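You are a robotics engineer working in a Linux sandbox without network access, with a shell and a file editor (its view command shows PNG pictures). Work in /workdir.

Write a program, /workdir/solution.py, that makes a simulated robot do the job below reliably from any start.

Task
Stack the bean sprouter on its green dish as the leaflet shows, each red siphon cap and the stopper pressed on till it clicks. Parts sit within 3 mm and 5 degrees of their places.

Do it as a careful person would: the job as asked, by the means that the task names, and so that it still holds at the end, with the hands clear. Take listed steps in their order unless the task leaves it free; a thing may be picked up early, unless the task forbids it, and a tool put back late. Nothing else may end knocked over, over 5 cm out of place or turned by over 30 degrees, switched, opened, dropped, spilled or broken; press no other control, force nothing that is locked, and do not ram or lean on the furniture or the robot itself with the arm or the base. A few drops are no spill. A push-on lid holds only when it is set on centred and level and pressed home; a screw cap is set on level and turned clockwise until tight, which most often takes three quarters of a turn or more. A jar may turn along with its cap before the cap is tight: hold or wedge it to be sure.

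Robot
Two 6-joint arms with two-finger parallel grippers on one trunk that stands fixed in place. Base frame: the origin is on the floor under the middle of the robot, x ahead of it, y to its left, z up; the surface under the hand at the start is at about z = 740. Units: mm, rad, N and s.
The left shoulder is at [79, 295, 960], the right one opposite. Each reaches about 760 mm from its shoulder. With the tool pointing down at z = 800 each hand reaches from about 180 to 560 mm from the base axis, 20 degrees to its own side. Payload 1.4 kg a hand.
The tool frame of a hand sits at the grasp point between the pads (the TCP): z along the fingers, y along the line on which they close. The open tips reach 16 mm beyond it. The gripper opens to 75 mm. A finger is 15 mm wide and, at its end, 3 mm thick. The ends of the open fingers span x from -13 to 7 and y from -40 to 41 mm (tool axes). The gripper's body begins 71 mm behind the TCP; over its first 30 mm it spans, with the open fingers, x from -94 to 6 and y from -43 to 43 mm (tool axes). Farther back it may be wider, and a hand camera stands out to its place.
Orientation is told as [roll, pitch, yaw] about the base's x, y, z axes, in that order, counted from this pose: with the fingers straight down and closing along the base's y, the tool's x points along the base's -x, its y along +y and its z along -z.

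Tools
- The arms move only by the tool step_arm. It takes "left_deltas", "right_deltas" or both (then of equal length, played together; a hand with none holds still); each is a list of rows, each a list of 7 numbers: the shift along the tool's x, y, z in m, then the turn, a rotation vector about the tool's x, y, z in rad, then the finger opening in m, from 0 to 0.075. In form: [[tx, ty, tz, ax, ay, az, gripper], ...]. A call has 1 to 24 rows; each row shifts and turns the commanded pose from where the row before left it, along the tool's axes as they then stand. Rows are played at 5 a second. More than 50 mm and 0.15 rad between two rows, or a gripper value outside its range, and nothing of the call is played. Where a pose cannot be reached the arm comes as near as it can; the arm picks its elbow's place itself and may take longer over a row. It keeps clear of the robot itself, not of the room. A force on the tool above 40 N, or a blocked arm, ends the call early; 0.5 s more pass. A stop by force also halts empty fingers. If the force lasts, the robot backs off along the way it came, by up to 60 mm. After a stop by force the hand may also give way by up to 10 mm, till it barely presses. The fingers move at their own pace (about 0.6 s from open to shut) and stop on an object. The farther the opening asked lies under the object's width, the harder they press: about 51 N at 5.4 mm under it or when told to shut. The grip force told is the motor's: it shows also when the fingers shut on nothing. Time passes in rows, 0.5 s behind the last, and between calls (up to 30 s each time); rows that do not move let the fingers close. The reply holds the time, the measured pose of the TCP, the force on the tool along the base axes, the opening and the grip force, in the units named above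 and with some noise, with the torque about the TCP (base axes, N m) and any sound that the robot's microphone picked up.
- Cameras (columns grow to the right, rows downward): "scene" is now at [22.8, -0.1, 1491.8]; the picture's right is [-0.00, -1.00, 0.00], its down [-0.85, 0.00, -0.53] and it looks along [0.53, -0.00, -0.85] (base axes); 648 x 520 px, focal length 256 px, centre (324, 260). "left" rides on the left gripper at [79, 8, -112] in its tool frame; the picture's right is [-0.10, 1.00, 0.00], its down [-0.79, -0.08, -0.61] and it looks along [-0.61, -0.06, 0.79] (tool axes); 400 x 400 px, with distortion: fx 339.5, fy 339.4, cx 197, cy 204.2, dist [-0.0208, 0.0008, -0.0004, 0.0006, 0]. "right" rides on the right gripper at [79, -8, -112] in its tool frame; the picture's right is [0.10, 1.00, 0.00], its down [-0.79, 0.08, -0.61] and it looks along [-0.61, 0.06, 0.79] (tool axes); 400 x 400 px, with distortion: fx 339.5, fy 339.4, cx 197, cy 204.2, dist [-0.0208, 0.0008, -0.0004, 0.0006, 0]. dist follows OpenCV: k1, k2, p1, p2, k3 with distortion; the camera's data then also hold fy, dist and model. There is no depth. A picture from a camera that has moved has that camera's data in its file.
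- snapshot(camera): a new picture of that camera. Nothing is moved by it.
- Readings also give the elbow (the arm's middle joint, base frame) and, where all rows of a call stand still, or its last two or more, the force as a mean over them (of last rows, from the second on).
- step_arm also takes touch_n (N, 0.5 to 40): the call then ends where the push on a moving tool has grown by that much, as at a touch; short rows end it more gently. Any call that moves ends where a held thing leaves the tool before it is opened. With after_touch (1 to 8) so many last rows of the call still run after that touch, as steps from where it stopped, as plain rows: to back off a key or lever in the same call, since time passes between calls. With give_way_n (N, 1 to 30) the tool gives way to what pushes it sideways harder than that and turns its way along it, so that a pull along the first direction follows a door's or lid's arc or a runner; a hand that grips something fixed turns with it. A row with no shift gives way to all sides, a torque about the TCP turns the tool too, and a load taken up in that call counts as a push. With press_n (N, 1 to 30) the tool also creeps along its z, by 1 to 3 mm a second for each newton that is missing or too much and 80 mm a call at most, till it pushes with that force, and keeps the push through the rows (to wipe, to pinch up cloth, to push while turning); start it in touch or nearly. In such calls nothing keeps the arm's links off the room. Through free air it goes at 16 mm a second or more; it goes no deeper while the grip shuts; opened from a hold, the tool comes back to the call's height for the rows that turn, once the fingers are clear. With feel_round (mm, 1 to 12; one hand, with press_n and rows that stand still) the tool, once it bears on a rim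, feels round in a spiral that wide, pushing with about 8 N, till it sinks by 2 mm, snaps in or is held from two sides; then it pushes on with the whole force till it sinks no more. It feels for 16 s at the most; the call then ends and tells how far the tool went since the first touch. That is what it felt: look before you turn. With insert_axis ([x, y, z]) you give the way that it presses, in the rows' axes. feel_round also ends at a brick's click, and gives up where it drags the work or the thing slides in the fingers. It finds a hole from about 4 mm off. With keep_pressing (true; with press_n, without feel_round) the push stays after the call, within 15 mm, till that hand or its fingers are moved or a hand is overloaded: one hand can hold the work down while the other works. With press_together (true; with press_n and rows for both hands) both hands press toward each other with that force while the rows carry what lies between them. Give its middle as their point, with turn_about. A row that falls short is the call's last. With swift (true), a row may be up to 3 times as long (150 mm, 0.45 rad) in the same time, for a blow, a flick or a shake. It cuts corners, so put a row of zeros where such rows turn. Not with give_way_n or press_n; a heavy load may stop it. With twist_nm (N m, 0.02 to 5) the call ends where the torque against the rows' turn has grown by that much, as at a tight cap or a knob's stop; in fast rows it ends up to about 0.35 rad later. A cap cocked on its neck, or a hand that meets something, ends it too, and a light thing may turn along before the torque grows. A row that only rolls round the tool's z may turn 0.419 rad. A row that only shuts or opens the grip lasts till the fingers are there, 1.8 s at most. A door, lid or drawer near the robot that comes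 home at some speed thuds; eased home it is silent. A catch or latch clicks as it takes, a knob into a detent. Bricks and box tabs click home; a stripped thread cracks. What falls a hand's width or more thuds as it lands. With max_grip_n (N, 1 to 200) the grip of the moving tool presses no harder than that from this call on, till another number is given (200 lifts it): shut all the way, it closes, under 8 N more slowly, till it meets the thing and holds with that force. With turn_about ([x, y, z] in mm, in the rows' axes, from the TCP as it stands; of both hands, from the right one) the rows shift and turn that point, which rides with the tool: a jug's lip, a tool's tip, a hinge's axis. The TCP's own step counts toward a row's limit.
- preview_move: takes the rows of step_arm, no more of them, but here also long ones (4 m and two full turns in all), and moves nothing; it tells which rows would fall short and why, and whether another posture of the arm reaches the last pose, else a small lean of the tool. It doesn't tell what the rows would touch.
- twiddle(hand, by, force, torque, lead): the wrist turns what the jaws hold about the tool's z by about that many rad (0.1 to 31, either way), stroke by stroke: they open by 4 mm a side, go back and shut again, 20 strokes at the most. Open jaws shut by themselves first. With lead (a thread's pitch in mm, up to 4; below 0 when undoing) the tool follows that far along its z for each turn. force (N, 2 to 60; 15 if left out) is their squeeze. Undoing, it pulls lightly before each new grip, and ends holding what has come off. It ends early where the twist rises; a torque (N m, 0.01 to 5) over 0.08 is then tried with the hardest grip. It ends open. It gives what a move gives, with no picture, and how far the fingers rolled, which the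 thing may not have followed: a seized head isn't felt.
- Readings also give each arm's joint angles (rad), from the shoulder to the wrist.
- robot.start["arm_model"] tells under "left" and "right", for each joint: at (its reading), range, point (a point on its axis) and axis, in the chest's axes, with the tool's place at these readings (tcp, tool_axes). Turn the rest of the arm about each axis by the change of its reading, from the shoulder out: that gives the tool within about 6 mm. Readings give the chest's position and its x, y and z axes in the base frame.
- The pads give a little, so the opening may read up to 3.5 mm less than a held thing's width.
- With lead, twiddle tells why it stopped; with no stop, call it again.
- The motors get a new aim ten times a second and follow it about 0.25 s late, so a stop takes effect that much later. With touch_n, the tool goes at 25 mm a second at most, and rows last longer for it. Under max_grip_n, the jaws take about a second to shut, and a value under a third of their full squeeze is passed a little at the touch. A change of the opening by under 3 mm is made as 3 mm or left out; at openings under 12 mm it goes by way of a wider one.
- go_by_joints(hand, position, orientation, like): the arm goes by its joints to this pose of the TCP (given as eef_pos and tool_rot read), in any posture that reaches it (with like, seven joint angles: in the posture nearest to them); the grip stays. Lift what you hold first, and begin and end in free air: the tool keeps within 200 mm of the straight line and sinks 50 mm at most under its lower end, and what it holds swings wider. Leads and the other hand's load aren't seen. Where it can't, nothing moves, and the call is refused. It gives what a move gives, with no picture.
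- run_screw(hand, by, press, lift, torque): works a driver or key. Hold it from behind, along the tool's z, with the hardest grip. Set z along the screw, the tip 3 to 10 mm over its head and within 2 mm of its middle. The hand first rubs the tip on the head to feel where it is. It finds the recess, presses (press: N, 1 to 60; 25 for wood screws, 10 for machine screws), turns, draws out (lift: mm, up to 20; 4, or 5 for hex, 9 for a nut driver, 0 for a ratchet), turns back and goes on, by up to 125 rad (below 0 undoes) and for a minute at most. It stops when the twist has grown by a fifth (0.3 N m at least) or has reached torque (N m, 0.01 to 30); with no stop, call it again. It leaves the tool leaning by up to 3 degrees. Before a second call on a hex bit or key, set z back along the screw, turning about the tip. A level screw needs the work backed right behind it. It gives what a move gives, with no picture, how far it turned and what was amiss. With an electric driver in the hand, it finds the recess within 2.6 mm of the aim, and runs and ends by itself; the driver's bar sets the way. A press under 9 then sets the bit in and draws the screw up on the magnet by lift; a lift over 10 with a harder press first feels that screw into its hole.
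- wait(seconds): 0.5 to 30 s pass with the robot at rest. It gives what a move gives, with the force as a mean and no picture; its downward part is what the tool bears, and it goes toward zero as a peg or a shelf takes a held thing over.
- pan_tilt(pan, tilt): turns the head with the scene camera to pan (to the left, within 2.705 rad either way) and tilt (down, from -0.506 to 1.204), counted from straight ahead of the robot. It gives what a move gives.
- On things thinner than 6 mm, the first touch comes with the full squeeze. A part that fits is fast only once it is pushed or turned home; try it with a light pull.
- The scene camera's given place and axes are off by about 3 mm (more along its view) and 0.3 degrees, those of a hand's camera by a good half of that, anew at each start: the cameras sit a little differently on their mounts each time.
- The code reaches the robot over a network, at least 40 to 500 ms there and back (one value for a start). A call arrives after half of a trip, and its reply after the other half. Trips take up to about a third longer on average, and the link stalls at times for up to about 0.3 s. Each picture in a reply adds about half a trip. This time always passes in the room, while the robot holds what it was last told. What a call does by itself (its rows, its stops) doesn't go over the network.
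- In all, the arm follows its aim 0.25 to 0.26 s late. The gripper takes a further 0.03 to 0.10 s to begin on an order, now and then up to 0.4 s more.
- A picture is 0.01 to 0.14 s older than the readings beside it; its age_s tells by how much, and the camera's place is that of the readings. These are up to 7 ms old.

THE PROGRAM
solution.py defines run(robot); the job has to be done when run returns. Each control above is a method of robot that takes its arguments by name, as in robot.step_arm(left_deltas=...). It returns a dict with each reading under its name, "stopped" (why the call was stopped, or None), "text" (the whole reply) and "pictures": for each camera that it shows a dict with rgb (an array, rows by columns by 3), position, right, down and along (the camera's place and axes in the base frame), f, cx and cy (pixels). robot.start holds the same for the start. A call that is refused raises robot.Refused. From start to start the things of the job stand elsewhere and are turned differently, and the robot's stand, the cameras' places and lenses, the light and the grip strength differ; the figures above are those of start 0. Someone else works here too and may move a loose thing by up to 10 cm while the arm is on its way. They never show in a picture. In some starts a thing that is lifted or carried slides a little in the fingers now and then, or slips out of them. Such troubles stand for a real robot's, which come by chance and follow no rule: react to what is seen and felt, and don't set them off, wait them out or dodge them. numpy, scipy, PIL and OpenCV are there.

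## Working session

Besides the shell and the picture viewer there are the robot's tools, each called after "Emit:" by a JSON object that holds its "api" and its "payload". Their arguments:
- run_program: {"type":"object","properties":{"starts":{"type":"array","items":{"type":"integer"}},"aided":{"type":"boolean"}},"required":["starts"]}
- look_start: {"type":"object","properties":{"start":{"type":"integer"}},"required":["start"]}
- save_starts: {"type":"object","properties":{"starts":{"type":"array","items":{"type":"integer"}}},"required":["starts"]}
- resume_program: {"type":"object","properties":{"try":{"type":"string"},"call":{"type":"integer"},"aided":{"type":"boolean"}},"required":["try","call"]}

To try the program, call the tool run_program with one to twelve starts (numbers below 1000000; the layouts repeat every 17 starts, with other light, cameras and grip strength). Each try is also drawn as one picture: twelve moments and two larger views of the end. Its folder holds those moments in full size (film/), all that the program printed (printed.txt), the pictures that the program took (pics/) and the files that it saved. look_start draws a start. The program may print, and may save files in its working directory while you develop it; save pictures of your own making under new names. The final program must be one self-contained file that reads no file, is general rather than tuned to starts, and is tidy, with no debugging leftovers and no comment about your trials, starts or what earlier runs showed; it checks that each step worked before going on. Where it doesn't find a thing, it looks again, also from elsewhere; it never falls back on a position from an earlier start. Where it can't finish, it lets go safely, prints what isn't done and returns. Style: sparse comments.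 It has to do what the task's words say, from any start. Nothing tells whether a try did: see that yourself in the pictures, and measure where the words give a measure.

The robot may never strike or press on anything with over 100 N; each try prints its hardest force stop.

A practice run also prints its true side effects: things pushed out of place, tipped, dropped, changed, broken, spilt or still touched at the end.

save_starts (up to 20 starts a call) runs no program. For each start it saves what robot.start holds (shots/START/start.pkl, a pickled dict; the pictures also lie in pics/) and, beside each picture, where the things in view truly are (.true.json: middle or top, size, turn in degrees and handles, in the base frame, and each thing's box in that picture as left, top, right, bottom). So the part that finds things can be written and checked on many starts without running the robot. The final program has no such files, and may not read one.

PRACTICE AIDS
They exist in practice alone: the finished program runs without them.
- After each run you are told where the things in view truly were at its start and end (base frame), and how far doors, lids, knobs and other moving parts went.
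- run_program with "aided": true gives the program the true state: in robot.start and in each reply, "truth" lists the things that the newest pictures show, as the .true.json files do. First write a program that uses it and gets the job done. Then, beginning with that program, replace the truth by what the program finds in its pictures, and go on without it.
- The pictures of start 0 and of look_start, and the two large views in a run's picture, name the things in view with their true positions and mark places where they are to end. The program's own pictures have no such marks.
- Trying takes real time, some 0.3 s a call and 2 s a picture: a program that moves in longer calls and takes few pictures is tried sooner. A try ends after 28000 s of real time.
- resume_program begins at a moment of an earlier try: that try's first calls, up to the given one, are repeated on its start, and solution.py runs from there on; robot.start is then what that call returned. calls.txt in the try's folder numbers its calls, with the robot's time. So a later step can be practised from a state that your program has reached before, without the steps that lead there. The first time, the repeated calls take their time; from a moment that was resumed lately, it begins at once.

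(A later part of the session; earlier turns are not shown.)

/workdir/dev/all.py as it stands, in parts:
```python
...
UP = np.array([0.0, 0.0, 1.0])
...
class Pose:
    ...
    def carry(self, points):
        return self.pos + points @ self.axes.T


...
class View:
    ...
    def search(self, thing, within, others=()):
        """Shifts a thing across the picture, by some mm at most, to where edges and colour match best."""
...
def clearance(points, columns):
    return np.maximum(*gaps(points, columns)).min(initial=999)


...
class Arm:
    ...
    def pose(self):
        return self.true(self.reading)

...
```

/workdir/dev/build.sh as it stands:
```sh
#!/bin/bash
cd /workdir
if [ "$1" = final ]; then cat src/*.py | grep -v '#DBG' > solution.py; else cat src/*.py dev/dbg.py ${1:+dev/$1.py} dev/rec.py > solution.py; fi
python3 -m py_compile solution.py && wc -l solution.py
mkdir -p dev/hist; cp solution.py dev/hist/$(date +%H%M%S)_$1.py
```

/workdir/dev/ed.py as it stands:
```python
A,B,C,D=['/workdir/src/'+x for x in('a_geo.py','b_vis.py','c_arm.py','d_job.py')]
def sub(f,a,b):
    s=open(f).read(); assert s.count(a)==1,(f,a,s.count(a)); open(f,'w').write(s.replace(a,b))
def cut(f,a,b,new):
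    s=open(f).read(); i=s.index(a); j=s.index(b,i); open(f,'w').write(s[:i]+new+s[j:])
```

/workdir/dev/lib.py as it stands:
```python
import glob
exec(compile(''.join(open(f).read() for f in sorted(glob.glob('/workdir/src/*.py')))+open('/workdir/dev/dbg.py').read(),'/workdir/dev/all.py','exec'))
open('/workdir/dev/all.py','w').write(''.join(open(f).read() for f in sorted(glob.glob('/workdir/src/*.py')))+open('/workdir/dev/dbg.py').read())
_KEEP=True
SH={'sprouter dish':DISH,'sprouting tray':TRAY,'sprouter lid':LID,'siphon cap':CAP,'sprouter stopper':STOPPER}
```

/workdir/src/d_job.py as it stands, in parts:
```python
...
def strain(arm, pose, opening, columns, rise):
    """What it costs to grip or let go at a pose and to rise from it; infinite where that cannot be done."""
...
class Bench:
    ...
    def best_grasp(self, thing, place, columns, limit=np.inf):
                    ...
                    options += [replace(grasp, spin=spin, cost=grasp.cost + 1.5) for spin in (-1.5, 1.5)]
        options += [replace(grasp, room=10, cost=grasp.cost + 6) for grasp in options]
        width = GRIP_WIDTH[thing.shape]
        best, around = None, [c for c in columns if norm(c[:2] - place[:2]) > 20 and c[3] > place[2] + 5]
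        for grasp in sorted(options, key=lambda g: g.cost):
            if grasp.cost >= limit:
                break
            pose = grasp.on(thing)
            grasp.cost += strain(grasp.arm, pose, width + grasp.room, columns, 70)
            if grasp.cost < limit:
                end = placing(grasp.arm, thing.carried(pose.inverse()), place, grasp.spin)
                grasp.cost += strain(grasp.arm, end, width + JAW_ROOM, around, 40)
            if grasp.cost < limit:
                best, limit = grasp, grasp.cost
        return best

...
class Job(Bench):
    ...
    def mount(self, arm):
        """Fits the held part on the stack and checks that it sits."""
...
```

View /workdir/m0.png

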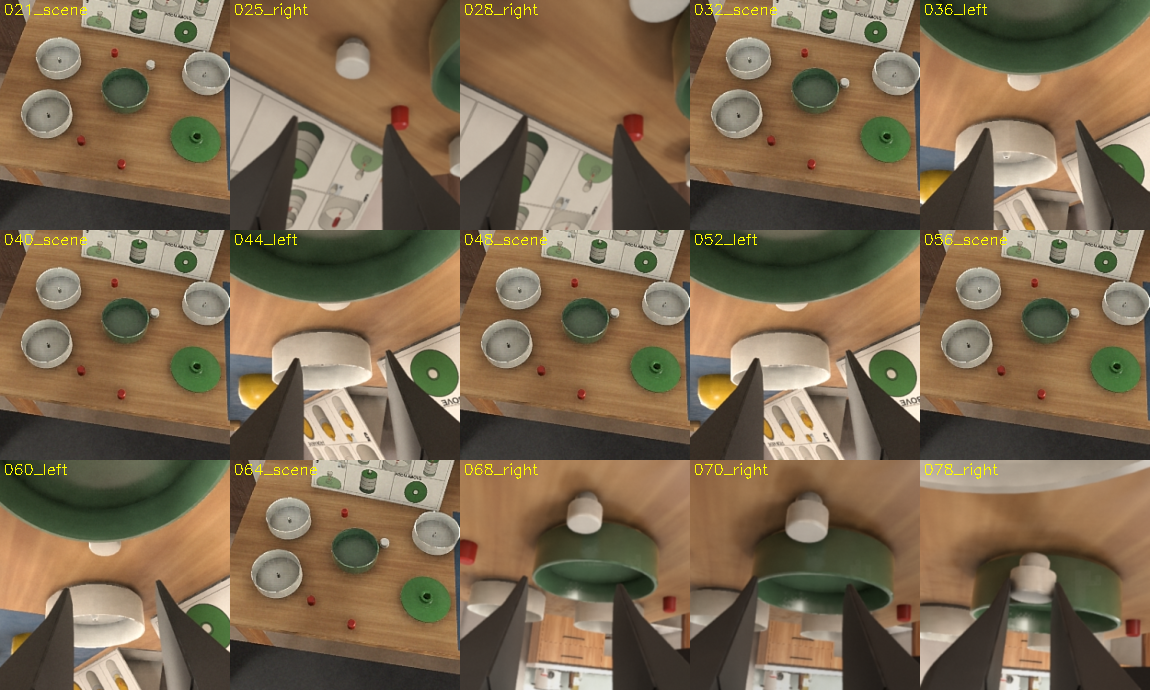

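```bash
cd /workdir && PYTHONPATH=dev python3 - <<'E'
from ed import *
sub(D,'''            grasp.cost += strain(grasp.arm, pose, width + grasp.room, columns, 70)
''','''            sight = np.linspace(thing.middle, pose.carry(grasp.arm.mount.pos) + UP * 25, 20)
            grasp.cost += 5 * (thing.shape.small and clearance(sight, columns) < 0)
            grasp.cost += strain(grasp.arm, pose, width + grasp.room, columns, 70)
''')
E
dev/build.sh; cat dev/kin.sh; cd dev; cp k2.txt k2_old.txt; (timeout 500 python3 t37.py 1000 1060 > ka.txt 2>&1 & timeout 500 python3 t37.py 1060 1120 > kb.txt 2>&1; wait); cat ka.txt kb.txt | wc -l; grep -h FAIL ka.txt kb.txt | cut -c1-200; python3 - <<'E'
import re
def rd(fs): return {int(l.split()[0]):int(re.search(r'picks (\d+)',l)[1]) for f in fs for l in open(f) if 'picks' in l}
a=rd(['k2_old.txt']); b=rd(['ka.txt','kb.txt']); k=[s for s in b if s in a]
print(len(k),sum(a[s] for s in k),sum(b[s] for s in k),max(b.values()))
E
grep FAIL k2_old.txt | cut -c1-60
```

```text
1448 solution.py
#!/bin/bash
# kin.sh first last seconds
cd /workdir/dev; mid=$(( ($1+$2)/2 ))
OMP_NUM_THREADS=1 timeout $3 python3 t37.py $1 $mid > k0.txt & sleep 3; OMP_NUM_THREADS=1 timeout $3 python3 t37.py $mid $2 > k1.txt; wait
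cat k0.txt k1.txt | grep -c picks; grep -h ODD k0.txt k1.txt | sed -e 's/  */ /g' -e 's/siphon //g' | cut -c1-200 | head -70
121
1000 ODD FAIL the siphon cap does not go in 7 picks 3 cost 1.1 slack 99 arms 999  [436.   8.] RETRY insert 3s
1001 ODD FAIL the siphon cap does not go in 7 picks 6 cost 3.4 slack 99 arms 999  [448.  -4.] RETRY insert 19s
1002 ODD FAIL the siphon cap does not go in 7 picks 4 cost 1.4 slack 99 arms 999  [448.  -4.] RETRY insert 6s
1003 ODD FAIL the siphon cap does not go in 7 picks 3 cost 0.5 slack 99 arms 999  [424. -16.] RETRY insert 1s
1004 ODD FAIL the siphon cap does not go in 7 picks 5 cost 2.3 slack 99 arms 999  [436. -28.] RETRY insert 4s
1005 ODD FAIL the siphon cap does not go in 7 picks 5 cost 1.6 slack 99 arms 999  [400.  -4.] RETRY insert 39s
1006 ODD FAIL the siphon cap does not go in 7 picks 3 cost 1.0 slack 99 arms 999  [412.  -4.] RETRY insert 4s
1007 ODD FAIL the siphon cap does not go in 7 picks 4 cost 0.7 slack 99 arms 999  [424. -40.] moved tray [ 593. -311.] at 1 RETRY insert 13s
1008 ODD FAIL the siphon cap does not go in 7 picks 3 cost 0.8 slack 99 arms 999  [448. -40.] moved lid [ 418. -217.] at 1 RETRY insert 3s
1009 ODD FAIL the siphon cap does not go in 7 picks 3 cost 0.7 slack 99 arms 999  [436. -40.] RETRY insert 3s
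1010 ODD FAIL the siphon cap does not go in 7 picks 4 cost 2.6 slack 99 arms 999  [460.  -4.] RETRY insert 6s
1011 ODD FAIL the siphon cap does not go in 7 picks 4 cost 1.3 slack 99 arms 999  [436. -52.] RETRY insert 18s
1012 ODD FAIL the siphon cap does not go in 7 picks 3 cost 2.8 slack 99 arms 999  [460. -28.] RETRY insert 9s
1013 ODD FAIL the siphon cap does not go in 7 picks 4 cost 0.4 slack 99 arms 999  [448.  -4.] moved siphon cap [622. 121.] at 1 RETRY insert 18s
1014 ODD FAIL the siphon cap does not go in 7 picks 4 cost 1.2 slack 99 arms 999  [424.  20.] RETRY insert 4s
1015 ODD FAIL the siphon cap does not go in 7 picks 3 cost 1.4 slack 99 arms 999  [424. -28.] RETRY insert 4s
1016 ODD FAIL the siphon cap does not go in 7 picks 3 cost 0.8 slack 99 arms 999  [412.  -4.] RETRY insert 9s
1017 ODD FAIL the siphon cap does not go in 7 picks 5 cost 1.8 slack 99 arms 999  [424.  32.] moved tray [371. 242.] at 1 RETRY insert 2s
1018 ODD FAIL the siphon cap does not go in 7 picks 5 cost 2.7 slack 99 arms 999  [472.  -4.] RETRY insert 14s
1019 ODD FAIL the siphon cap does not go in 7 picks 5 cost 2.7 slack 99 arms 999  [436.   8.] RETRY insert 40s
1020 ODD FAIL the siphon cap does not go in 7 picks 5 cost 4.8 slack 99 arms 999  [460.   8.] RETRY insert 3s
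1021 ODD FAIL the siphon cap does not go in 7 picks 4 cost 6.1 slack 99 arms 999  [445.  39.] RETRY insert 5s
1022 ODD FAIL the siphon cap does not go in 7 picks 5 cost 4.2 slack 99 arms 999  [448. -76.] RETRY insert 6s
1023 ODD FAIL the siphon cap does not go in 7 picks 2 cost 0.5 slack 99 arms 999  [464. -50.] RETRY insert 1s
1024 ODD FAIL the siphon cap does not go in 7 picks 4 cost 2.5 slack 99 arms 999  [484.  -4.] RETRY insert 15s
1025 ODD FAIL the siphon cap does not go in 7 picks 6 cost 1.4 slack 99 arms 999  [436.  68.] moved tray [456. 220.] at 1 RETRY insert 4s
1026 ODD FAIL the siphon cap does not go in 7 picks 4 cost 0.8 slack 99 arms 999  [436.  -4.] RETRY insert 3s
1027 ODD FAIL the siphon cap does not go in 7 picks 5 cost 1.0 slack 99 arms 999  [460. -64.] moved siphon cap [473. -10.] at 1 RETRY insert 4s
1028 ODD FAIL the siphon cap does not go in 7 picks 6 cost 8.7 slack 99 arms 999  [436.  44.] hidden moved siphon cap [691.  67.] at 1 RETRY insert 41s
1029 ODD FAIL the siphon cap does not go in 7 picks 4 cost 1.3 slack 99 arms 999  [436.  68.] RETRY insert 3s
1030 ODD FAIL the siphon cap does not go in 7 picks 4 cost 11.8 slack 99 arms 999  [488.  16.] RETRY insert 23s
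1031 ODD FAIL the siphon cap does not go in 7 picks 4 cost 4.5 slack 99 arms 999  [448.  68.] RETRY insert 7s
1032 ODD FAIL the siphon cap does not go in 7 picks 4 cost 7.4 slack 99 arms 999  [436.   8.] RETRY insert 17s
1033 ODD FAIL the siphon cap does not go in 7 picks 4 cost 3.8 slack 99 arms 999  [448.  44.] hidden moved tray [621. 446.] at 1 RETRY insert 9s
1034 ODD FAIL the siphon cap does not go in 7 picks 4 cost 12.4 slack 99 arms 999  [496.  80.] RETRY insert 12s
1035 ODD FAIL the siphon cap does not go in 7 picks 5 cost 13.3 slack 99 arms 999  [448.   8.] hidden moved siphon cap [567. -46.] at 1 RETRY insert 29s
1036 ODD FAIL the siphon cap does not go in 7 picks 4 cost 1.9 slack 99 arms 999  [448. -28.] RETRY insert 14s
1037 ODD FAIL the siphon cap does not go in 7 picks 4 cost 0.8 slack 99 arms 999  [436.  -4.] RETRY insert 15s
1038 ODD FAIL the siphon cap does not go in 7 picks 4 cost 0.6 slack 99 arms 999  [388.  -4.] moved tray [690. 222.] at 1 RETRY insert 33s
1039 ODD FAIL the siphon cap does not go in 7 picks 5 cost 1.2 slack 99 arms 999  [436.  32.] moved siphon cap [404. 216.] at 2 RETRY insert 7s
1040 ODD FAIL the siphon cap does not go in 7 picks 5 cost 2.1 slack 99 arms 999  [448.  44.] RETRY insert 7s
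1041 ODD FAIL the siphon cap does not go in 7 picks 5 cost 0.8 slack 99 arms 999  [460.  56.] moved lid [353. -66.] at 1 RETRY insert 6s
1042 ODD FAIL the siphon cap does not go in 7 picks 5 cost 1.9 slack 99 arms 999  [448. -28.] RETRY insert 9s
1060 ODD FAIL the siphon cap does not go in 7 picks 3 cost 0.4 slack 99 arms 999  [472.   8.] moved stopper [543. 268.] at 2 RETRY insert 2s
1061 ODD FAIL the siphon cap does not go in 7 picks 5 cost 2.2 slack 99 arms 999  [436.  44.] moved dish [639. 120.] at 1 RETRY insert 4s
1062 ODD FAIL the siphon cap does not go in 7 picks 5 cost 1.3 slack 99 arms 999  [412.  20.] moved dish [571.  41.] at 1 hidden RETRY insert 36s
1063 ODD FAIL the siphon cap does not go in 7 picks 5 cost 1.2 slack 99 arms 999  [436.  80.] moved dish [590.  91.] at 1 RETRY insert 11s
1064 ODD FAIL the siphon cap does not go in 7 picks 4 cost 1.3 slack 99 arms 999  [424. -52.] RETRY insert 4s
1065 ODD FAIL the siphon cap does not go in 7 picks 4 cost 2.3 slack 99 arms 999  [448.  92.] RETRY insert 3s
1066 ODD FAIL the siphon cap does not go in 7 picks 4 cost 2.8 slack 99 arms 999  [472. -28.] RETRY insert 15s
1067 ODD FAIL the siphon cap does not go in 7 picks 5 cost 5.8 slack 99 arms 999  [460.  80.] moved siphon cap [281. 234.] at 2 RETRY insert 5s
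1068 ODD FAIL the siphon cap does not go in 7 picks 5 cost 3.8 slack 99 arms 999  [460.  92.] RETRY insert 14s
1069 ODD FAIL the siphon cap does not go in 7 picks 3 cost 1.0 slack 99 arms 999  [484.  68.] RETRY insert 4s
1070 ODD FAIL the siphon cap does not go in 7 picks 3 cost 0.5 slack 99 arms 999  [424. -16.] RETRY insert 2s
1071 ODD FAIL the siphon cap does not go in 7 picks 4 cost 5.4 slack 99 arms 999  [460.  44.] RETRY insert 27s
1072 ODD FAIL the siphon cap does not go in 7 picks 6 cost 21.4 slack 99 arms 999  [496.  -4.] moved siphon cap [397. 242.] at 2 hidden RETRY insert 10s
1073 ODD FAIL the siphon cap does not go in 7 picks 4 cost 2.7 slack 99 arms 999  [448. -16.] RETRY insert 11s
1074 ODD FAIL the siphon cap does not go in 7 picks 3 cost 0.5 slack 99 arms 999  [436.  20.] RETRY insert 6s
1075 ODD FAIL the siphon cap does not go in 7 picks 4 cost 1.6 slack 99 arms 999  [460. -28.] moved lid [ 349. -159.] at 1 RETRY insert 10s
1076 ODD FAIL the siphon cap does not go in 7 picks 4 cost 0.7 slack 99 arms 999  [424. -16.] RETRY insert 20s
1077 ODD FAIL the siphon cap does not go in 7 picks 5 cost 3.4 slack 99 arms 999  [448. 116.] RETRY insert 4s
1078 ODD FAIL the siphon cap does not go in 7 picks 4 cost 1.8 slack 99 arms 999  [436.  20.] hidden RETRY insert 8s
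1079 ODD FAIL the siphon cap does not go in 7 picks 4 cost 2.7 slack 99 arms 999  [460.  56.] RETRY insert 4s
1080 ODD FAIL the siphon cap does not go in 7 picks 5 cost 1.4 slack 99 arms 999  [448. 116.] moved siphon cap [379. 243.] at 1 RETRY insert 8s
1081 ODD FAIL the siphon cap does not go in 7 picks 4 cost 1.0 slack 99 arms 999  [436.   8.] moved tray [656. 292.] at 1 RETRY insert 4s
1082 ODD FAIL the siphon cap does not go in 7 picks 4 cost 0.6 slack 99 arms 999  [460. -28.] RETRY insert 18s
1083 ODD FAIL the siphon cap does not go in 7 picks 4 cost 1.9 slack 99 arms 999  [436.  -4.] RETRY insert 3s
1084 ODD FAIL the siphon cap does not go in 7 picks 4 cost 2.4 slack 99 arms 999  [412.  20.] RETRY insert 12s
1085 ODD FAIL the siphon cap does not go in 7 picks 4 cost 1.1 slack 99 arms 999  [448.  68.] RETRY insert 4s
1086 ODD FAIL the siphon cap does not go in 7 picks 5 cost 0.7 slack 99 arms 999  [448.  92.] RETRY insert 11s
1087 ODD FAIL the siphon cap does not go in 7 picks 4 cost 3.3 slack 99 arms 999  [460. -16.] moved dish [617. -66.] at 1 RETRY insert 9s
1088 ODD FAIL the siphon cap does not go in 7 picks 3 cost 0.7 slack 99 arms 999  [400.  -4.] RETRY insert 4s
1089 ODD FAIL the siphon cap does not go in 7 picks 3 cost 0.7 slack 99 arms 999  [460.  -4.] RETRY insert 6s
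1090 ODD FAIL the siphon cap does not go in 7 picks 4 cost 7.5 slack 99 arms 999  [456.  53.] RETRY insert 6s
1091 ODD FAIL the siphon cap does not go in 7 picks 3 cost 0.5 slack 99 arms 999  [460.  -4.] RETRY insert 14s
1092 ODD FAIL the siphon cap does not go in 7 picks 4 cost 0.7 slack 99 arms 999  [424. -28.] moved lid [ 370. -364.] at 2 RETRY insert 2s
1093 ODD FAIL the siphon cap does not go in 7 picks 5 cost 1.3 slack 99 arms 999  [532.   8.] moved tray [727. 370.] at 1 RETRY insert 16s
1094 ODD FAIL the siphon cap does not go in 7 picks 4 cost 0.6 slack 99 arms 999  [400.  20.] RETRY insert 14s
1095 ODD FAIL the siphon cap does not go in 7 picks 4 cost 2.9 slack 99 arms 999  [472.   1.] moved siphon cap [383.  58.] at 2 RETRY insert 4s
1096 ODD FAIL the siphon cap does not go in 7 picks 4 cost 1.7 slack 99 arms 999  [436.  56.] RETRY insert 7s
1097 ODD FAIL the siphon cap does not go in 7 picks 3 cost 3.6 slack 99 arms 999  [500.  -8.] RETRY insert 5s
1098 ODD FAIL the siphon cap does not go in 7 picks 3 cost 0.6 slack 99 arms 999  [436.   8.] RETRY insert 3s
1099 ODD FAIL the siphon cap does not go in 7 picks 3 cost 0.5 slack 99 arms 999  [436.  -4.] moved siphon cap [307. 281.] at 1 RETRY insert 1s
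1100 ODD FAIL the siphon cap does not go in 7 picks 5 cost 1.0 slack 99 arms 999  [448. -64.] moved siphon cap [ 316. -255.] at 2 RETRY insert 3s
1101 ODD FAIL the siphon cap does not go in 7 picks 4 cost 1.0 slack 99 arms 999  [448.  44.] RETRY insert 1s
1102 ODD FAIL the siphon cap does not go in 7 picks 5 cost 0.7 slack 99 arms 999  [424.  20.] moved siphon cap [501. -41.] at 1 RETRY insert 8s
1103 ODD FAIL the siphon cap does not go in 7 picks 4 cost 0.8 slack 99 arms 999  [448.  -4.] RETRY insert 8s
1104 ODD FAIL the siphon cap does not go in 7 picks 4 cost 1.0 slack 99 arms 999  [448. -88.] moved siphon cap [ 473. -257.] at 2 RETRY insert 5s
1105 ODD FAIL the siphon cap does not go in 7 picks 5 cost 3.5 slack 99 arms 999  [436.  56.] RETRY insert 15s
1106 ODD FAIL the siphon cap does not go in 7 picks 5 cost 0.5 slack 99 arms 999  [424.  20.] moved siphon cap [465. 417.] at 2 RETRY insert 5s
1107 ODD FAIL the siphon cap does not go in 7 picks 5 cost 27.9 slack 99 arms 999  [448.  56.] RETRY insert 15s
1108 ODD FAIL the siphon cap does not go in 7 picks 4 cost 7.5 slack 99 arms 999  [436.   8.] RETRY insert 12s
1109 ODD FAIL the siphon cap does not go in 7 picks 3 cost 1.1 slack 99 arms 999  [472.  -4.] RETRY insert 8s
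1110 ODD FAIL the siphon cap does not go in 7 picks 3 cost 2.5 slack 99 arms 999  [436.   8.] RETRY insert 2s
1111 ODD FAIL the siphon cap does not go in 7 picks 4 cost 2.3 slack 99 arms 999  [448.  92.] RETRY insert 5s
1112 ODD FAIL the siphon cap does not go in 7 picks 4 cost 1.1 slack 99 arms 999  [436.  56.] RETRY insert 16s
1113 ODD FAIL the siphon cap does not go in 7 picks 5 cost 3.1 slack 99 arms 999  [472.  44.] moved siphon cap [496.  94.] at 1 RETRY insert 10s
1114 ODD FAIL the siphon cap does not go in 7 picks 3 cost 0.6 slack 99 arms 999  [472. -16.] RETRY insert 5s
1115 ODD FAIL the siphon cap does not go in 7 picks 3 cost 0.6 slack 99 arms 999  [436.  -4.] RETRY insert 2s
1116 ODD FAIL the siphon cap does not go in 7 picks 4 cost 2.7 slack 99 arms 999  [448.  56.] RETRY insert 3s
1117 ODD FAIL the siphon cap does not go in 7 picks 4 cost 0.8 slack 99 arms 999  [496.  32.] moved tray [417. 188.] at 1 RETRY insert 15s
101 1068 416 6
1018 ODD FAIL no stopper is in sight and in reach 1 picks 11
1221 ODD FAIL UNDER 8 picks 1 cost 0.4 slack 99 arms 999   m
1247 ODD FAIL no stopper is in sight and in reach 1 picks 9 
1416 ODD FAIL UNDER 8 picks 1 cost 5.5 slack 99 arms 999  [5
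1446 ODD FAIL the parts could not be arranged 8 picks 15 cos
1455 ODD FAIL no stopper is in sight and in reach 1 picks 9 
1550 ODD FAIL no tray is in sight and in reach 4 picks 8 cos
1582 ODD FAIL no siphon cap is in sight and in reach 3 picks
1591 ODD FAIL UNDER 8 picks 2 cost 8.6 slack 99 arms 999   m
```

```bash
cd /workdir/dev && grep -n "press\|latched" t37.py kin.py | cut -c1-200
```

```text
t37.py:57:Arm.play=play; Arm.grip=grip; Arm.lower=lower; Arm.press=lambda s:None; Arm.look=lambda s:FV(s)
```

```bash
cd /workdir/dev && sed -i "s/Arm.press=lambda s:None/Arm.press=lambda s:setattr(s,'latched',True) or True/" t37.py && export OMP_NUM_THREADS=1 && (timeout 540 python3 t37.py 1000 1060 > ka.txt 2>&1 & timeout 540 python3 t37.py 1060 1120 > kb.txt 2>&1; wait); grep -h FAIL ka.txt kb.txt | cut -c1-160 | head -8; python3 - <<'E'
import re
def rd(fs): return {int(l.split()[0]):int(re.search(r'picks (\d+)',l)[1]) for f in fs for l in open(f) if 'picks' in l}
a=rd(['k2_old.txt']); b=rd(['ka.txt','kb.txt']); k=[s for s in b if s in a]
print(len(k),sum(a[s] for s in k),sum(b[s] for s in k),max(b.values()))
E
```

```text
1018 ODD FAIL no stopper is in sight and in reach 1 picks 11 cost 2.8 slack 99 arms 999  [472.  -4.] hidden moved stopper [565. -64.] at 5 42sTraceback (most recent call last):
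  File "<stdin>", line 3, in <module>
  File "<stdin>", line 2, in rd
ValueError: invalid literal for int() with base 10: 'picks'
```

```bash
cd /workdir/dev && python3 - <<'E'
import re
def rd(fs): return {int(l.split()[0]):int(re.search(r'picks (\d+)',l)[1]) for f in fs for l in open(f) if 'picks' in l and l[0].isdigit()}
a=rd(['k2_old.txt']); b=rd(['ka.txt','kb.txt']); k=[s for s in b if s in a]
print(len(b),len(k),sum(a[s] for s in k),sum(b[s] for s in k),max(b.values()))
E
cd ..; sed -i "/print('; '.join/d" dev/rec.py; tail -3 dev/rec.py; dev/build.sh
```

```text
1 1 11 11 11
    finally:
        if not globals().get('_KEEP'):
            _pk.dump((robot.start, _LOG), open('log.pkl', 'wb')); open('notes.txt', 'w').write('\n'.join(_NOTES) + '\n')
1447 solution.py
```

Emit:
{"api": "run_program", "payload": {"starts": [200009,67,117,125,151,154,200002,200011], "aided": true}}

```text
start 200009: the program ran to its end; ended at 856 s after 458 calls; force stops 0; side effects: none; picture: runs/042_start200009/film.png
truly, at the start (base frame, mm): sprouter dish middle [636.0, 54.0, 760.0], turned 86.0 degrees; sprouting tray middle [441.0, 295.0, 762.0], turned 139.0 degrees; sprouting tray middle [655.0, 274.0, 762.0], turned -123.0 degrees; sprouting tray middle [675.0, -137.0, 762.0], turned 14.0 degrees; sprouter lid middle [493.0, -154.0, 753.0], turned 172.0 degrees; siphon cap middle [410.0, 13.0, 751.0], turned -157.0 degrees; siphon cap middle [438.0, 129.0, 751.0], turned 142.0 degrees; siphon cap middle [390.0, 81.0, 751.0], turned -114.0 degrees; sprouter stopper middle [474.0, 12.0, 752.0], turned -110.0 degrees; squeezer strainer middle [440.0, -350.0, 754.0], turned -90.0 degrees; lemon cone middle [410.0, -460.0, 765.0], turned -90.0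 degrees; squeezer cover middle [630.0, -360.0, 777.0], turned -90.0 degrees
truly, at the end (base frame, mm): sprouter dish middle [517.0, 6.0, 760.0], turned 48.0 degrees; sprouting tray middle [516.0, 6.0, 795.0], turned 115.0 degrees; sprouting tray middle [516.0, 6.0, 832.0], turned -177.0 degrees; sprouting tray middle [517.0, 6.0, 869.0], turned 47.0 degrees; sprouter lid middle [518.0, 6.0, 897.0], turned -172.0 degrees; sprouter stopper middle [518.0, 6.0, 912.0], turned -107.0 degrees; lemon cone middle [410.0, -460.0, 765.0], turned -90.0 degrees; lime cone middle [410.0, -550.0, 757.0], turned -90.0 degrees; squeezer strainer middle [440.0, -350.0, 754.0], turned -90.0 degrees; squeezer jug middle [530.0, -470.0, 774.0], turned -90.0 degrees
Setback: the siphon cap is not where it was

start 67: the program ran to its end; ended at 808 s after 467 calls; force stops 0; side effects: none; picture: runs/042_start67/film.png
truly, at the start (base frame, mm): sprouter dish middle [517.0, 22.0, 760.0], turned -91.0 degrees; sprouting tray middle [375.0, 214.0, 762.0], turned -41.0 degrees; sprouting tray middle [627.0, 220.0, 762.0], turned -29.0 degrees; sprouting tray middle [616.0, -273.0, 762.0], turned -169.0 degrees; sprouter lid middle [409.0, -223.0, 753.0], turned 175.0 degrees; siphon cap middle [556.0, -148.0, 751.0], turned 48.0 degrees; siphon cap middle [392.0, -2.0, 751.0], turned -144.0 degrees; siphon cap middle [604.0, -99.0, 751.0], turned 70.0 degrees; sprouter stopper middle [501.0, 144.0, 752.0], turned 105.0 degrees; squeezer strainer middle [390.0, -400.0, 754.0], turned -90.0 degrees; squeezer cover middle [580.0, -410.0, 777.0], turned -90.0 degrees
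truly, at the end (base frame, mm): sprouter dish middle [415.0, 25.0, 760.0], turned -106.0 degrees; sprouting tray middle [414.0, 24.0, 795.0], turned -81.0 degrees; sprouting tray middle [413.0, 24.0, 832.0], turned -41.0 degrees; sprouting tray middle [414.0, 24.0, 869.0], turned -65.0 degrees; sprouter lid middle [416.0, 25.0, 897.0], turned -155.0 degrees; sprouter stopper middle [416.0, 25.0, 912.0], turned 95.0 degrees; lemon cone middle [360.0, -510.0, 765.0], turned -90.0 degrees; lime cone middle [360.0, -600.0, 757.0], turned -90.0 degrees; squeezer strainer middle [390.0, -400.0, 754.0], turned -90.0 degrees; squeezer jug middle [480.0, -520.0, 774.0], turned -90.0 degrees; squeezer cover middle [580.0, -410.0, 777.0], turned -90.0 degrees
Setback: something lies under the stopper

start 117: the program ran to its end; ended at 997 s after 472 calls; force stops 0; side effects: none; picture: runs/042_start117/film.png
truly, at the start (base frame, mm): sprouter dish middle [541.0, -96.0, 760.0], turned -176.0 degrees; sprouting tray middle [438.0, 152.0, 762.0], turned 179.0 degrees; sprouting tray middle [621.0, 137.0, 762.0], turned 96.0 degrees; sprouting tray middle [658.0, -318.0, 762.0], turned -60.0 degrees; sprouter lid middle [452.0, -349.0, 753.0], turned 102.0 degrees; siphon cap middle [405.0, -171.0, 751.0], turned 78.0 degrees; siphon cap middle [403.0, 4.0, 751.0], turned -105.0 degrees; siphon cap middle [490.0, 41.0, 751.0], turned -60.0 degrees; sprouter stopper middle [435.0, -72.0, 752.0], turned -93.0 degrees; squeezer strainer middle [440.0, -500.0, 754.0], turned -90.0 degrees; lemon cone middle [410.0, -610.0, 765.0], turned -90.0 degrees
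truly, at the end (base frame, mm): sprouter dish middle [450.0, -21.0, 760.0], turned -163.0 degrees; sprouting tray middle [449.0, -21.0, 795.0], turned 170.0 degrees; sprouting tray middle [449.0, -21.0, 832.0], turned 51.0 degrees; sprouting tray middle [449.0, -22.0, 869.0], turned -16.0 degrees; sprouter lid middle [451.0, -22.0, 897.0], turned 145.0 degrees; sprouter stopper middle [451.0, -22.0, 912.0], turned -89.0 degrees; lemon cone middle [410.0, -610.0, 765.0], turned -90.0 degrees; squeezer strainer middle [440.0, -500.0, 754.0], turned -90.0 degrees; lime cone middle [410.0, -700.0, 757.0], turned -90.0 degrees; squeezer jug middle [530.0, -620.0, 774.0], turned -90.0 degrees; squeezer cover middle [630.0, -510.0, 777.0], turned -90.0 degrees
Setback: the dish is not where it was

start 125: the program ran to its end; ended at 704 s after 425 calls; force stops 0; side effects: none; picture: runs/042_start125/film.png
truly, at the start (base frame, mm): sprouter dish middle [503.0, 38.0, 760.0], turned -2.0 degrees; sprouting tray middle [311.0, 301.0, 762.0], turned -11.0 degrees; sprouting tray middle [515.0, 353.0, 762.0], turned -31.0 degrees; sprouting tray middle [559.0, -176.0, 762.0], turned 108.0 degrees; sprouter lid middle [354.0, -175.0, 753.0], turned 31.0 degrees; siphon cap middle [330.0, 38.0, 751.0], turned -86.0 degrees; siphon cap middle [622.0, 151.0, 751.0], turned 18.0 degrees; siphon cap middle [289.0, 122.0, 751.0], turned -21.0 degrees; sprouter stopper middle [407.0, 139.0, 752.0], turned 153.0 degrees; squeezer strainer middle [340.0, -350.0, 754.0], turned -90.0 degrees; squeezer cover middle [530.0, -360.0, 777.0], turned -90.0 degrees; lemon cone middle [310.0, -460.0, 765.0], turned -90.0 degrees
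truly, at the end (base frame, mm): sprouter dish middle [446.0, -4.0, 760.0], turned -13.0 degrees; sprouting tray middle [445.0, -3.0, 795.0], turned -31.0 degrees; sprouting tray middle [444.0, -2.0, 832.0], turned -67.0 degrees; sprouting tray middle [445.0, -1.0, 869.0], turned 130.0 degrees; sprouter lid middle [446.0, -1.0, 897.0], turned 46.0 degrees; sprouter stopper middle [446.0, -1.0, 912.0], turned 120.0 degrees; lemon cone middle [310.0, -460.0, 765.0], turned -90.0 degrees; lime cone middle [310.0, -550.0, 757.0], turned -90.0 degrees; squeezer strainer middle [340.0, -350.0, 754.0], turned -90.0 degrees; squeezer jug middle [430.0, -470.0, 774.0], turned -90.0 degrees; squeezer cover middle [530.0, -360.0, 777.0], turned -90.0 degrees

start 151: the program ran to its end; ended at 784 s after 487 calls; force stops 0; side effects: none; picture: runs/042_start151/film.png
truly, at the start (base frame, mm): sprouter dish middle [541.0, -96.0, 760.0], turned -176.0 degrees; sprouting tray middle [438.0, 152.0, 762.0], turned 179.0 degrees; sprouting tray middle [621.0, 137.0, 762.0], turned 96.0 degrees; sprouting tray middle [658.0, -318.0, 762.0], turned -60.0 degrees; sprouter lid middle [452.0, -349.0, 753.0], turned 102.0 degrees; siphon cap middle [405.0, -171.0, 751.0], turned 78.0 degrees; siphon cap middle [403.0, 4.0, 751.0], turned -105.0 degrees; siphon cap middle [490.0, 41.0, 751.0], turned -60.0 degrees; sprouter stopper middle [435.0, -72.0, 752.0], turned -93.0 degrees; squeezer strainer middle [440.0, -500.0, 754.0], turned -90.0 degrees
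truly, at the end (base frame, mm): sprouter dish middle [450.0, -24.0, 760.0], turned -156.0 degrees; sprouting tray middle [449.0, -25.0, 795.0], turned 171.0 degrees; sprouting tray middle [450.0, -24.0, 832.0], turned 70.0 degrees; sprouting tray middle [450.0, -24.0, 869.0], turned -14.0 degrees; sprouter lid middle [450.0, -23.0, 897.0], turned 144.0 degrees; sprouter stopper middle [450.0, -23.0, 912.0], turned -45.0 degrees; lemon cone middle [410.0, -610.0, 765.0], turned -90.0 degrees; squeezer strainer middle [440.0, -500.0, 754.0], turned -90.0 degrees; lime cone middle [410.0, -700.0, 757.0], turned -90.0 degrees; squeezer jug middle [530.0, -620.0, 774.0], turned -90.0 degrees; squeezer cover middle [630.0, -510.0, 777.0], turned -90.0 degrees

start 154: the program ran to its end; ended at 819 s after 447 calls; force stops 0; side effects: none; picture: runs/042_start154/film.png
truly, at the start (base frame, mm): sprouter dish middle [540.0, -38.0, 760.0], turned 81.0 degrees; sprouting tray middle [310.0, 171.0, 762.0], turned -78.0 degrees; sprouting tray middle [530.0, 203.0, 762.0], turned 81.0 degrees; sprouting tray middle [579.0, -238.0, 762.0], turned 16.0 degrees; sprouter lid middle [342.0, -198.0, 753.0], turned -84.0 degrees; siphon cap middle [339.0, -89.0, 751.0], turned -102.0 degrees; siphon cap middle [332.0, 57.0, 751.0], turned 108.0 degrees; siphon cap middle [355.0, -308.0, 751.0], turned -38.0 degrees; sprouter stopper middle [386.0, -53.0, 752.0], turned -134.0 degrees; squeezer strainer middle [340.0, -450.0, 754.0], turned -90.0 degrees; squeezer cover middle [530.0, -460.0, 777.0], turned -90.0 degrees
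truly, at the end (base frame, mm): sprouter dish middle [486.0, 4.0, 760.0], turned 93.0 degrees; sprouting tray middle [485.0, 4.0, 795.0], turned -74.0 degrees; sprouting tray middle [485.0, 4.0, 832.0], turned 69.0 degrees; sprouting tray middle [486.0, 4.0, 869.0], turned 39.0 degrees; sprouter lid middle [487.0, 4.0, 897.0], turned -68.0 degrees; sprouter stopper middle [487.0, 4.0, 912.0], turned -90.0 degrees; lemon cone middle [310.0, -560.0, 765.0], turned -90.0 degrees; squeezer strainer middle [340.0, -450.0, 754.0], turned -90.0 degrees; lime cone middle [310.0, -650.0, 757.0], turned -90.0 degrees; squeezer jug middle [430.0, -570.0, 774.0], turned -90.0 degrees; squeezer cover middle [530.0, -460.0, 777.0], turned -90.0 degrees

start 200002: the program ran to its end; ended at 831 s after 447 calls; force stops 0; side effects: none; picture: runs/042_start200002/film.png
truly, at the start (base frame, mm): sprouter dish middle [510.0, 20.0, 760.0], turned -90.0 degrees; sprouting tray middle [376.0, 226.0, 762.0], turned -88.0 degrees; sprouting tray middle [570.0, 205.0, 762.0], turned -90.0 degrees; sprouting tray middle [626.0, -164.0, 762.0], turned 111.0 degrees; sprouter lid middle [383.0, -254.0, 753.0], turned 174.0 degrees; siphon cap middle [588.0, 326.0, 751.0], turned -147.0 degrees; siphon cap middle [409.0, 66.0, 751.0], turned 120.0 degrees; siphon cap middle [665.0, 63.0, 751.0], turned -84.0 degrees; sprouter stopper middle [409.0, -63.0, 752.0], turned 47.0 degrees; squeezer strainer middle [390.0, -400.0, 754.0], turned -90.0 degrees; squeezer cover middle [580.0, -410.0, 777.0], turned -90.0 degrees; lemon cone middle [360.0, -510.0, 765.0], turned -90.0 degrees; squeezer jug middle [480.0, -520.0, 774.0], turned -90.0 degrees
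truly, at the end (base frame, mm): sprouter dish middle [444.0, -45.0, 760.0], turned -110.0 degrees; sprouting tray middle [443.0, -45.0, 795.0], turned -105.0 degrees; sprouting tray middle [442.0, -44.0, 832.0], turned -111.0 degrees; sprouting tray middle [443.0, -44.0, 869.0], turned 144.0 degrees; sprouter lid middle [445.0, -45.0, 897.0], turned -160.0 degrees; sprouter stopper middle [445.0, -45.0, 912.0], turned 62.0 degrees; lemon cone middle [360.0, -510.0, 765.0], turned -90.0 degrees; squeezer strainer middle [390.0, -400.0, 754.0], turned -90.0 degrees; lime cone middle [360.0, -600.0, 757.0], turned -90.0 degrees; squeezer jug middle [480.0, -520.0, 774.0], turned -90.0 degrees; squeezer cover middle [580.0, -410.0, 777.0], turned -90.0 degrees

start 200011: the program ran to its end; ended at 690 s after 403 calls; force stops 0; side effects: none; picture: runs/042_start200011/film.png
truly, at the start (base frame, mm): sprouter dish middle [503.0, 38.0, 760.0], turned -2.0 degrees; sprouting tray middle [311.0, 301.0, 762.0], turned -11.0 degrees; sprouting tray middle [515.0, 353.0, 762.0], turned -31.0 degrees; sprouting tray middle [559.0, -176.0, 762.0], turned 108.0 degrees; sprouter lid middle [354.0, -175.0, 753.0], turned 31.0 degrees; siphon cap middle [330.0, 38.0, 751.0], turned -86.0 degrees; siphon cap middle [622.0, 151.0, 751.0], turned 18.0 degrees; siphon cap middle [289.0, 122.0, 751.0], turned -21.0 degrees; sprouter stopper middle [407.0, 139.0, 752.0], turned 153.0 degrees; squeezer strainer middle [340.0, -350.0, 754.0], turned -90.0 degrees
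truly, at the end (base frame, mm): sprouter dish middle [447.0, -7.0, 760.0], turned -6.0 degrees; sprouting tray middle [446.0, -6.0, 795.0], turned -27.0 degrees; sprouting tray middle [445.0, -6.0, 832.0], turned -63.0 degrees; sprouting tray middle [446.0, -5.0, 869.0], turned 128.0 degrees; sprouter lid middle [447.0, -5.0, 897.0], turned 45.0 degrees; sprouter stopper middle [447.0, -5.0, 912.0], turned 120.0 degrees; lemon cone middle [310.0, -460.0, 765.0], turned -90.0 degrees; lime cone middle [310.0, -550.0, 757.0], turned -90.0 degrees; squeezer jug middle [430.0, -470.0, 774.0], turned -90.0 degrees; squeezer strainer middle [340.0, -350.0, 754.0], turned -90.0 degrees; squeezer cover middle [530.0, -360.0, 777.0], turned -90.0 degrees
```

```bash
cd /workdir; ls; ls dev | head -80; cat dev/n.sh; cat dev/build.sh; ls -d */042* 2>/dev/null | head
```

```text
__pycache__
dev
m0.png
m1.png
pics
runs
shots
solution.py
src
start0
t1.py
all.py
base0.py
build.sh
calls.py
calls138.txt
dbg.py
drop.py
e1.py
e2.py
e3.py
e4.py
e5.py
ed.py
fits.pkl
held.pkl
hist
hyp.pkl
k0.txt
k1.txt
k2.txt
k2_old.txt
ka.txt
kb.txt
kin.py
kin.sh
layouts.pkl
lib.py
mont.py
n.sh
nopress.py
odd.pkl
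odd.py
play.pkl
rec.py
replay.py
sh2.pkl
shear.pkl
src_v1
src_v2
src_v3
src_v4
src_v5
starts.pkl
t10.py
t11.py
t12.py
t13.py
t14.py
t15.py
t16.py
t17.py
t18.py
t19.py
t2.py
t20.py
t21.py
t22.py
t23.py
t24.py
t25.py
t26.py
t27.py
t28.py
t29.py
t3.py
t30.py
t31.py
t32.py
t33.py
t34.py
t35.py
t36.py
t37.py
t38.py
t39.py
t4.py
t40.py
t41.py
t42.py
t43.py
#!/bin/bash
# n.sh RUNPREFIX first last [grep pattern] [width]
f=$(ls -d /workdir/runs/$1* | head -1)/notes.txt
awk -v a=$2 -v b=$3 '{n=$1; gsub(/[\[\]]/,"",n); if (n+0>0) c=n+0; if (c>=a && c<=b) print}' $f | grep -E "${4:-.}" | sed -e 's/siphon //g' -e 's/  */ /g' -e 's/\.0\b//g' -e 's/\[ /[/g' -e 's/\. / /g' -e 's/\.\]/]/g' -e 's/ \]/]/g' -e 's/ tilt\[0 0\]//g' | cut -c1-${5:-220}
#!/bin/bash
cd /workdir
if [ "$1" = final ]; then cat src/*.py | grep -v '#DBG' > solution.py; else cat src/*.py dev/dbg.py ${1:+dev/$1.py} dev/rec.py > solution.py; fi
python3 -m py_compile solution.py && wc -l solution.py
mkdir -p dev/hist; cp solution.py dev/hist/$(date +%H%M%S)_$1.py
runs/042_start117
runs/042_start125
runs/042_start151
runs/042_start154
runs/042_start200002
runs/042_start200009
runs/042_start200011
runs/042_start67
```

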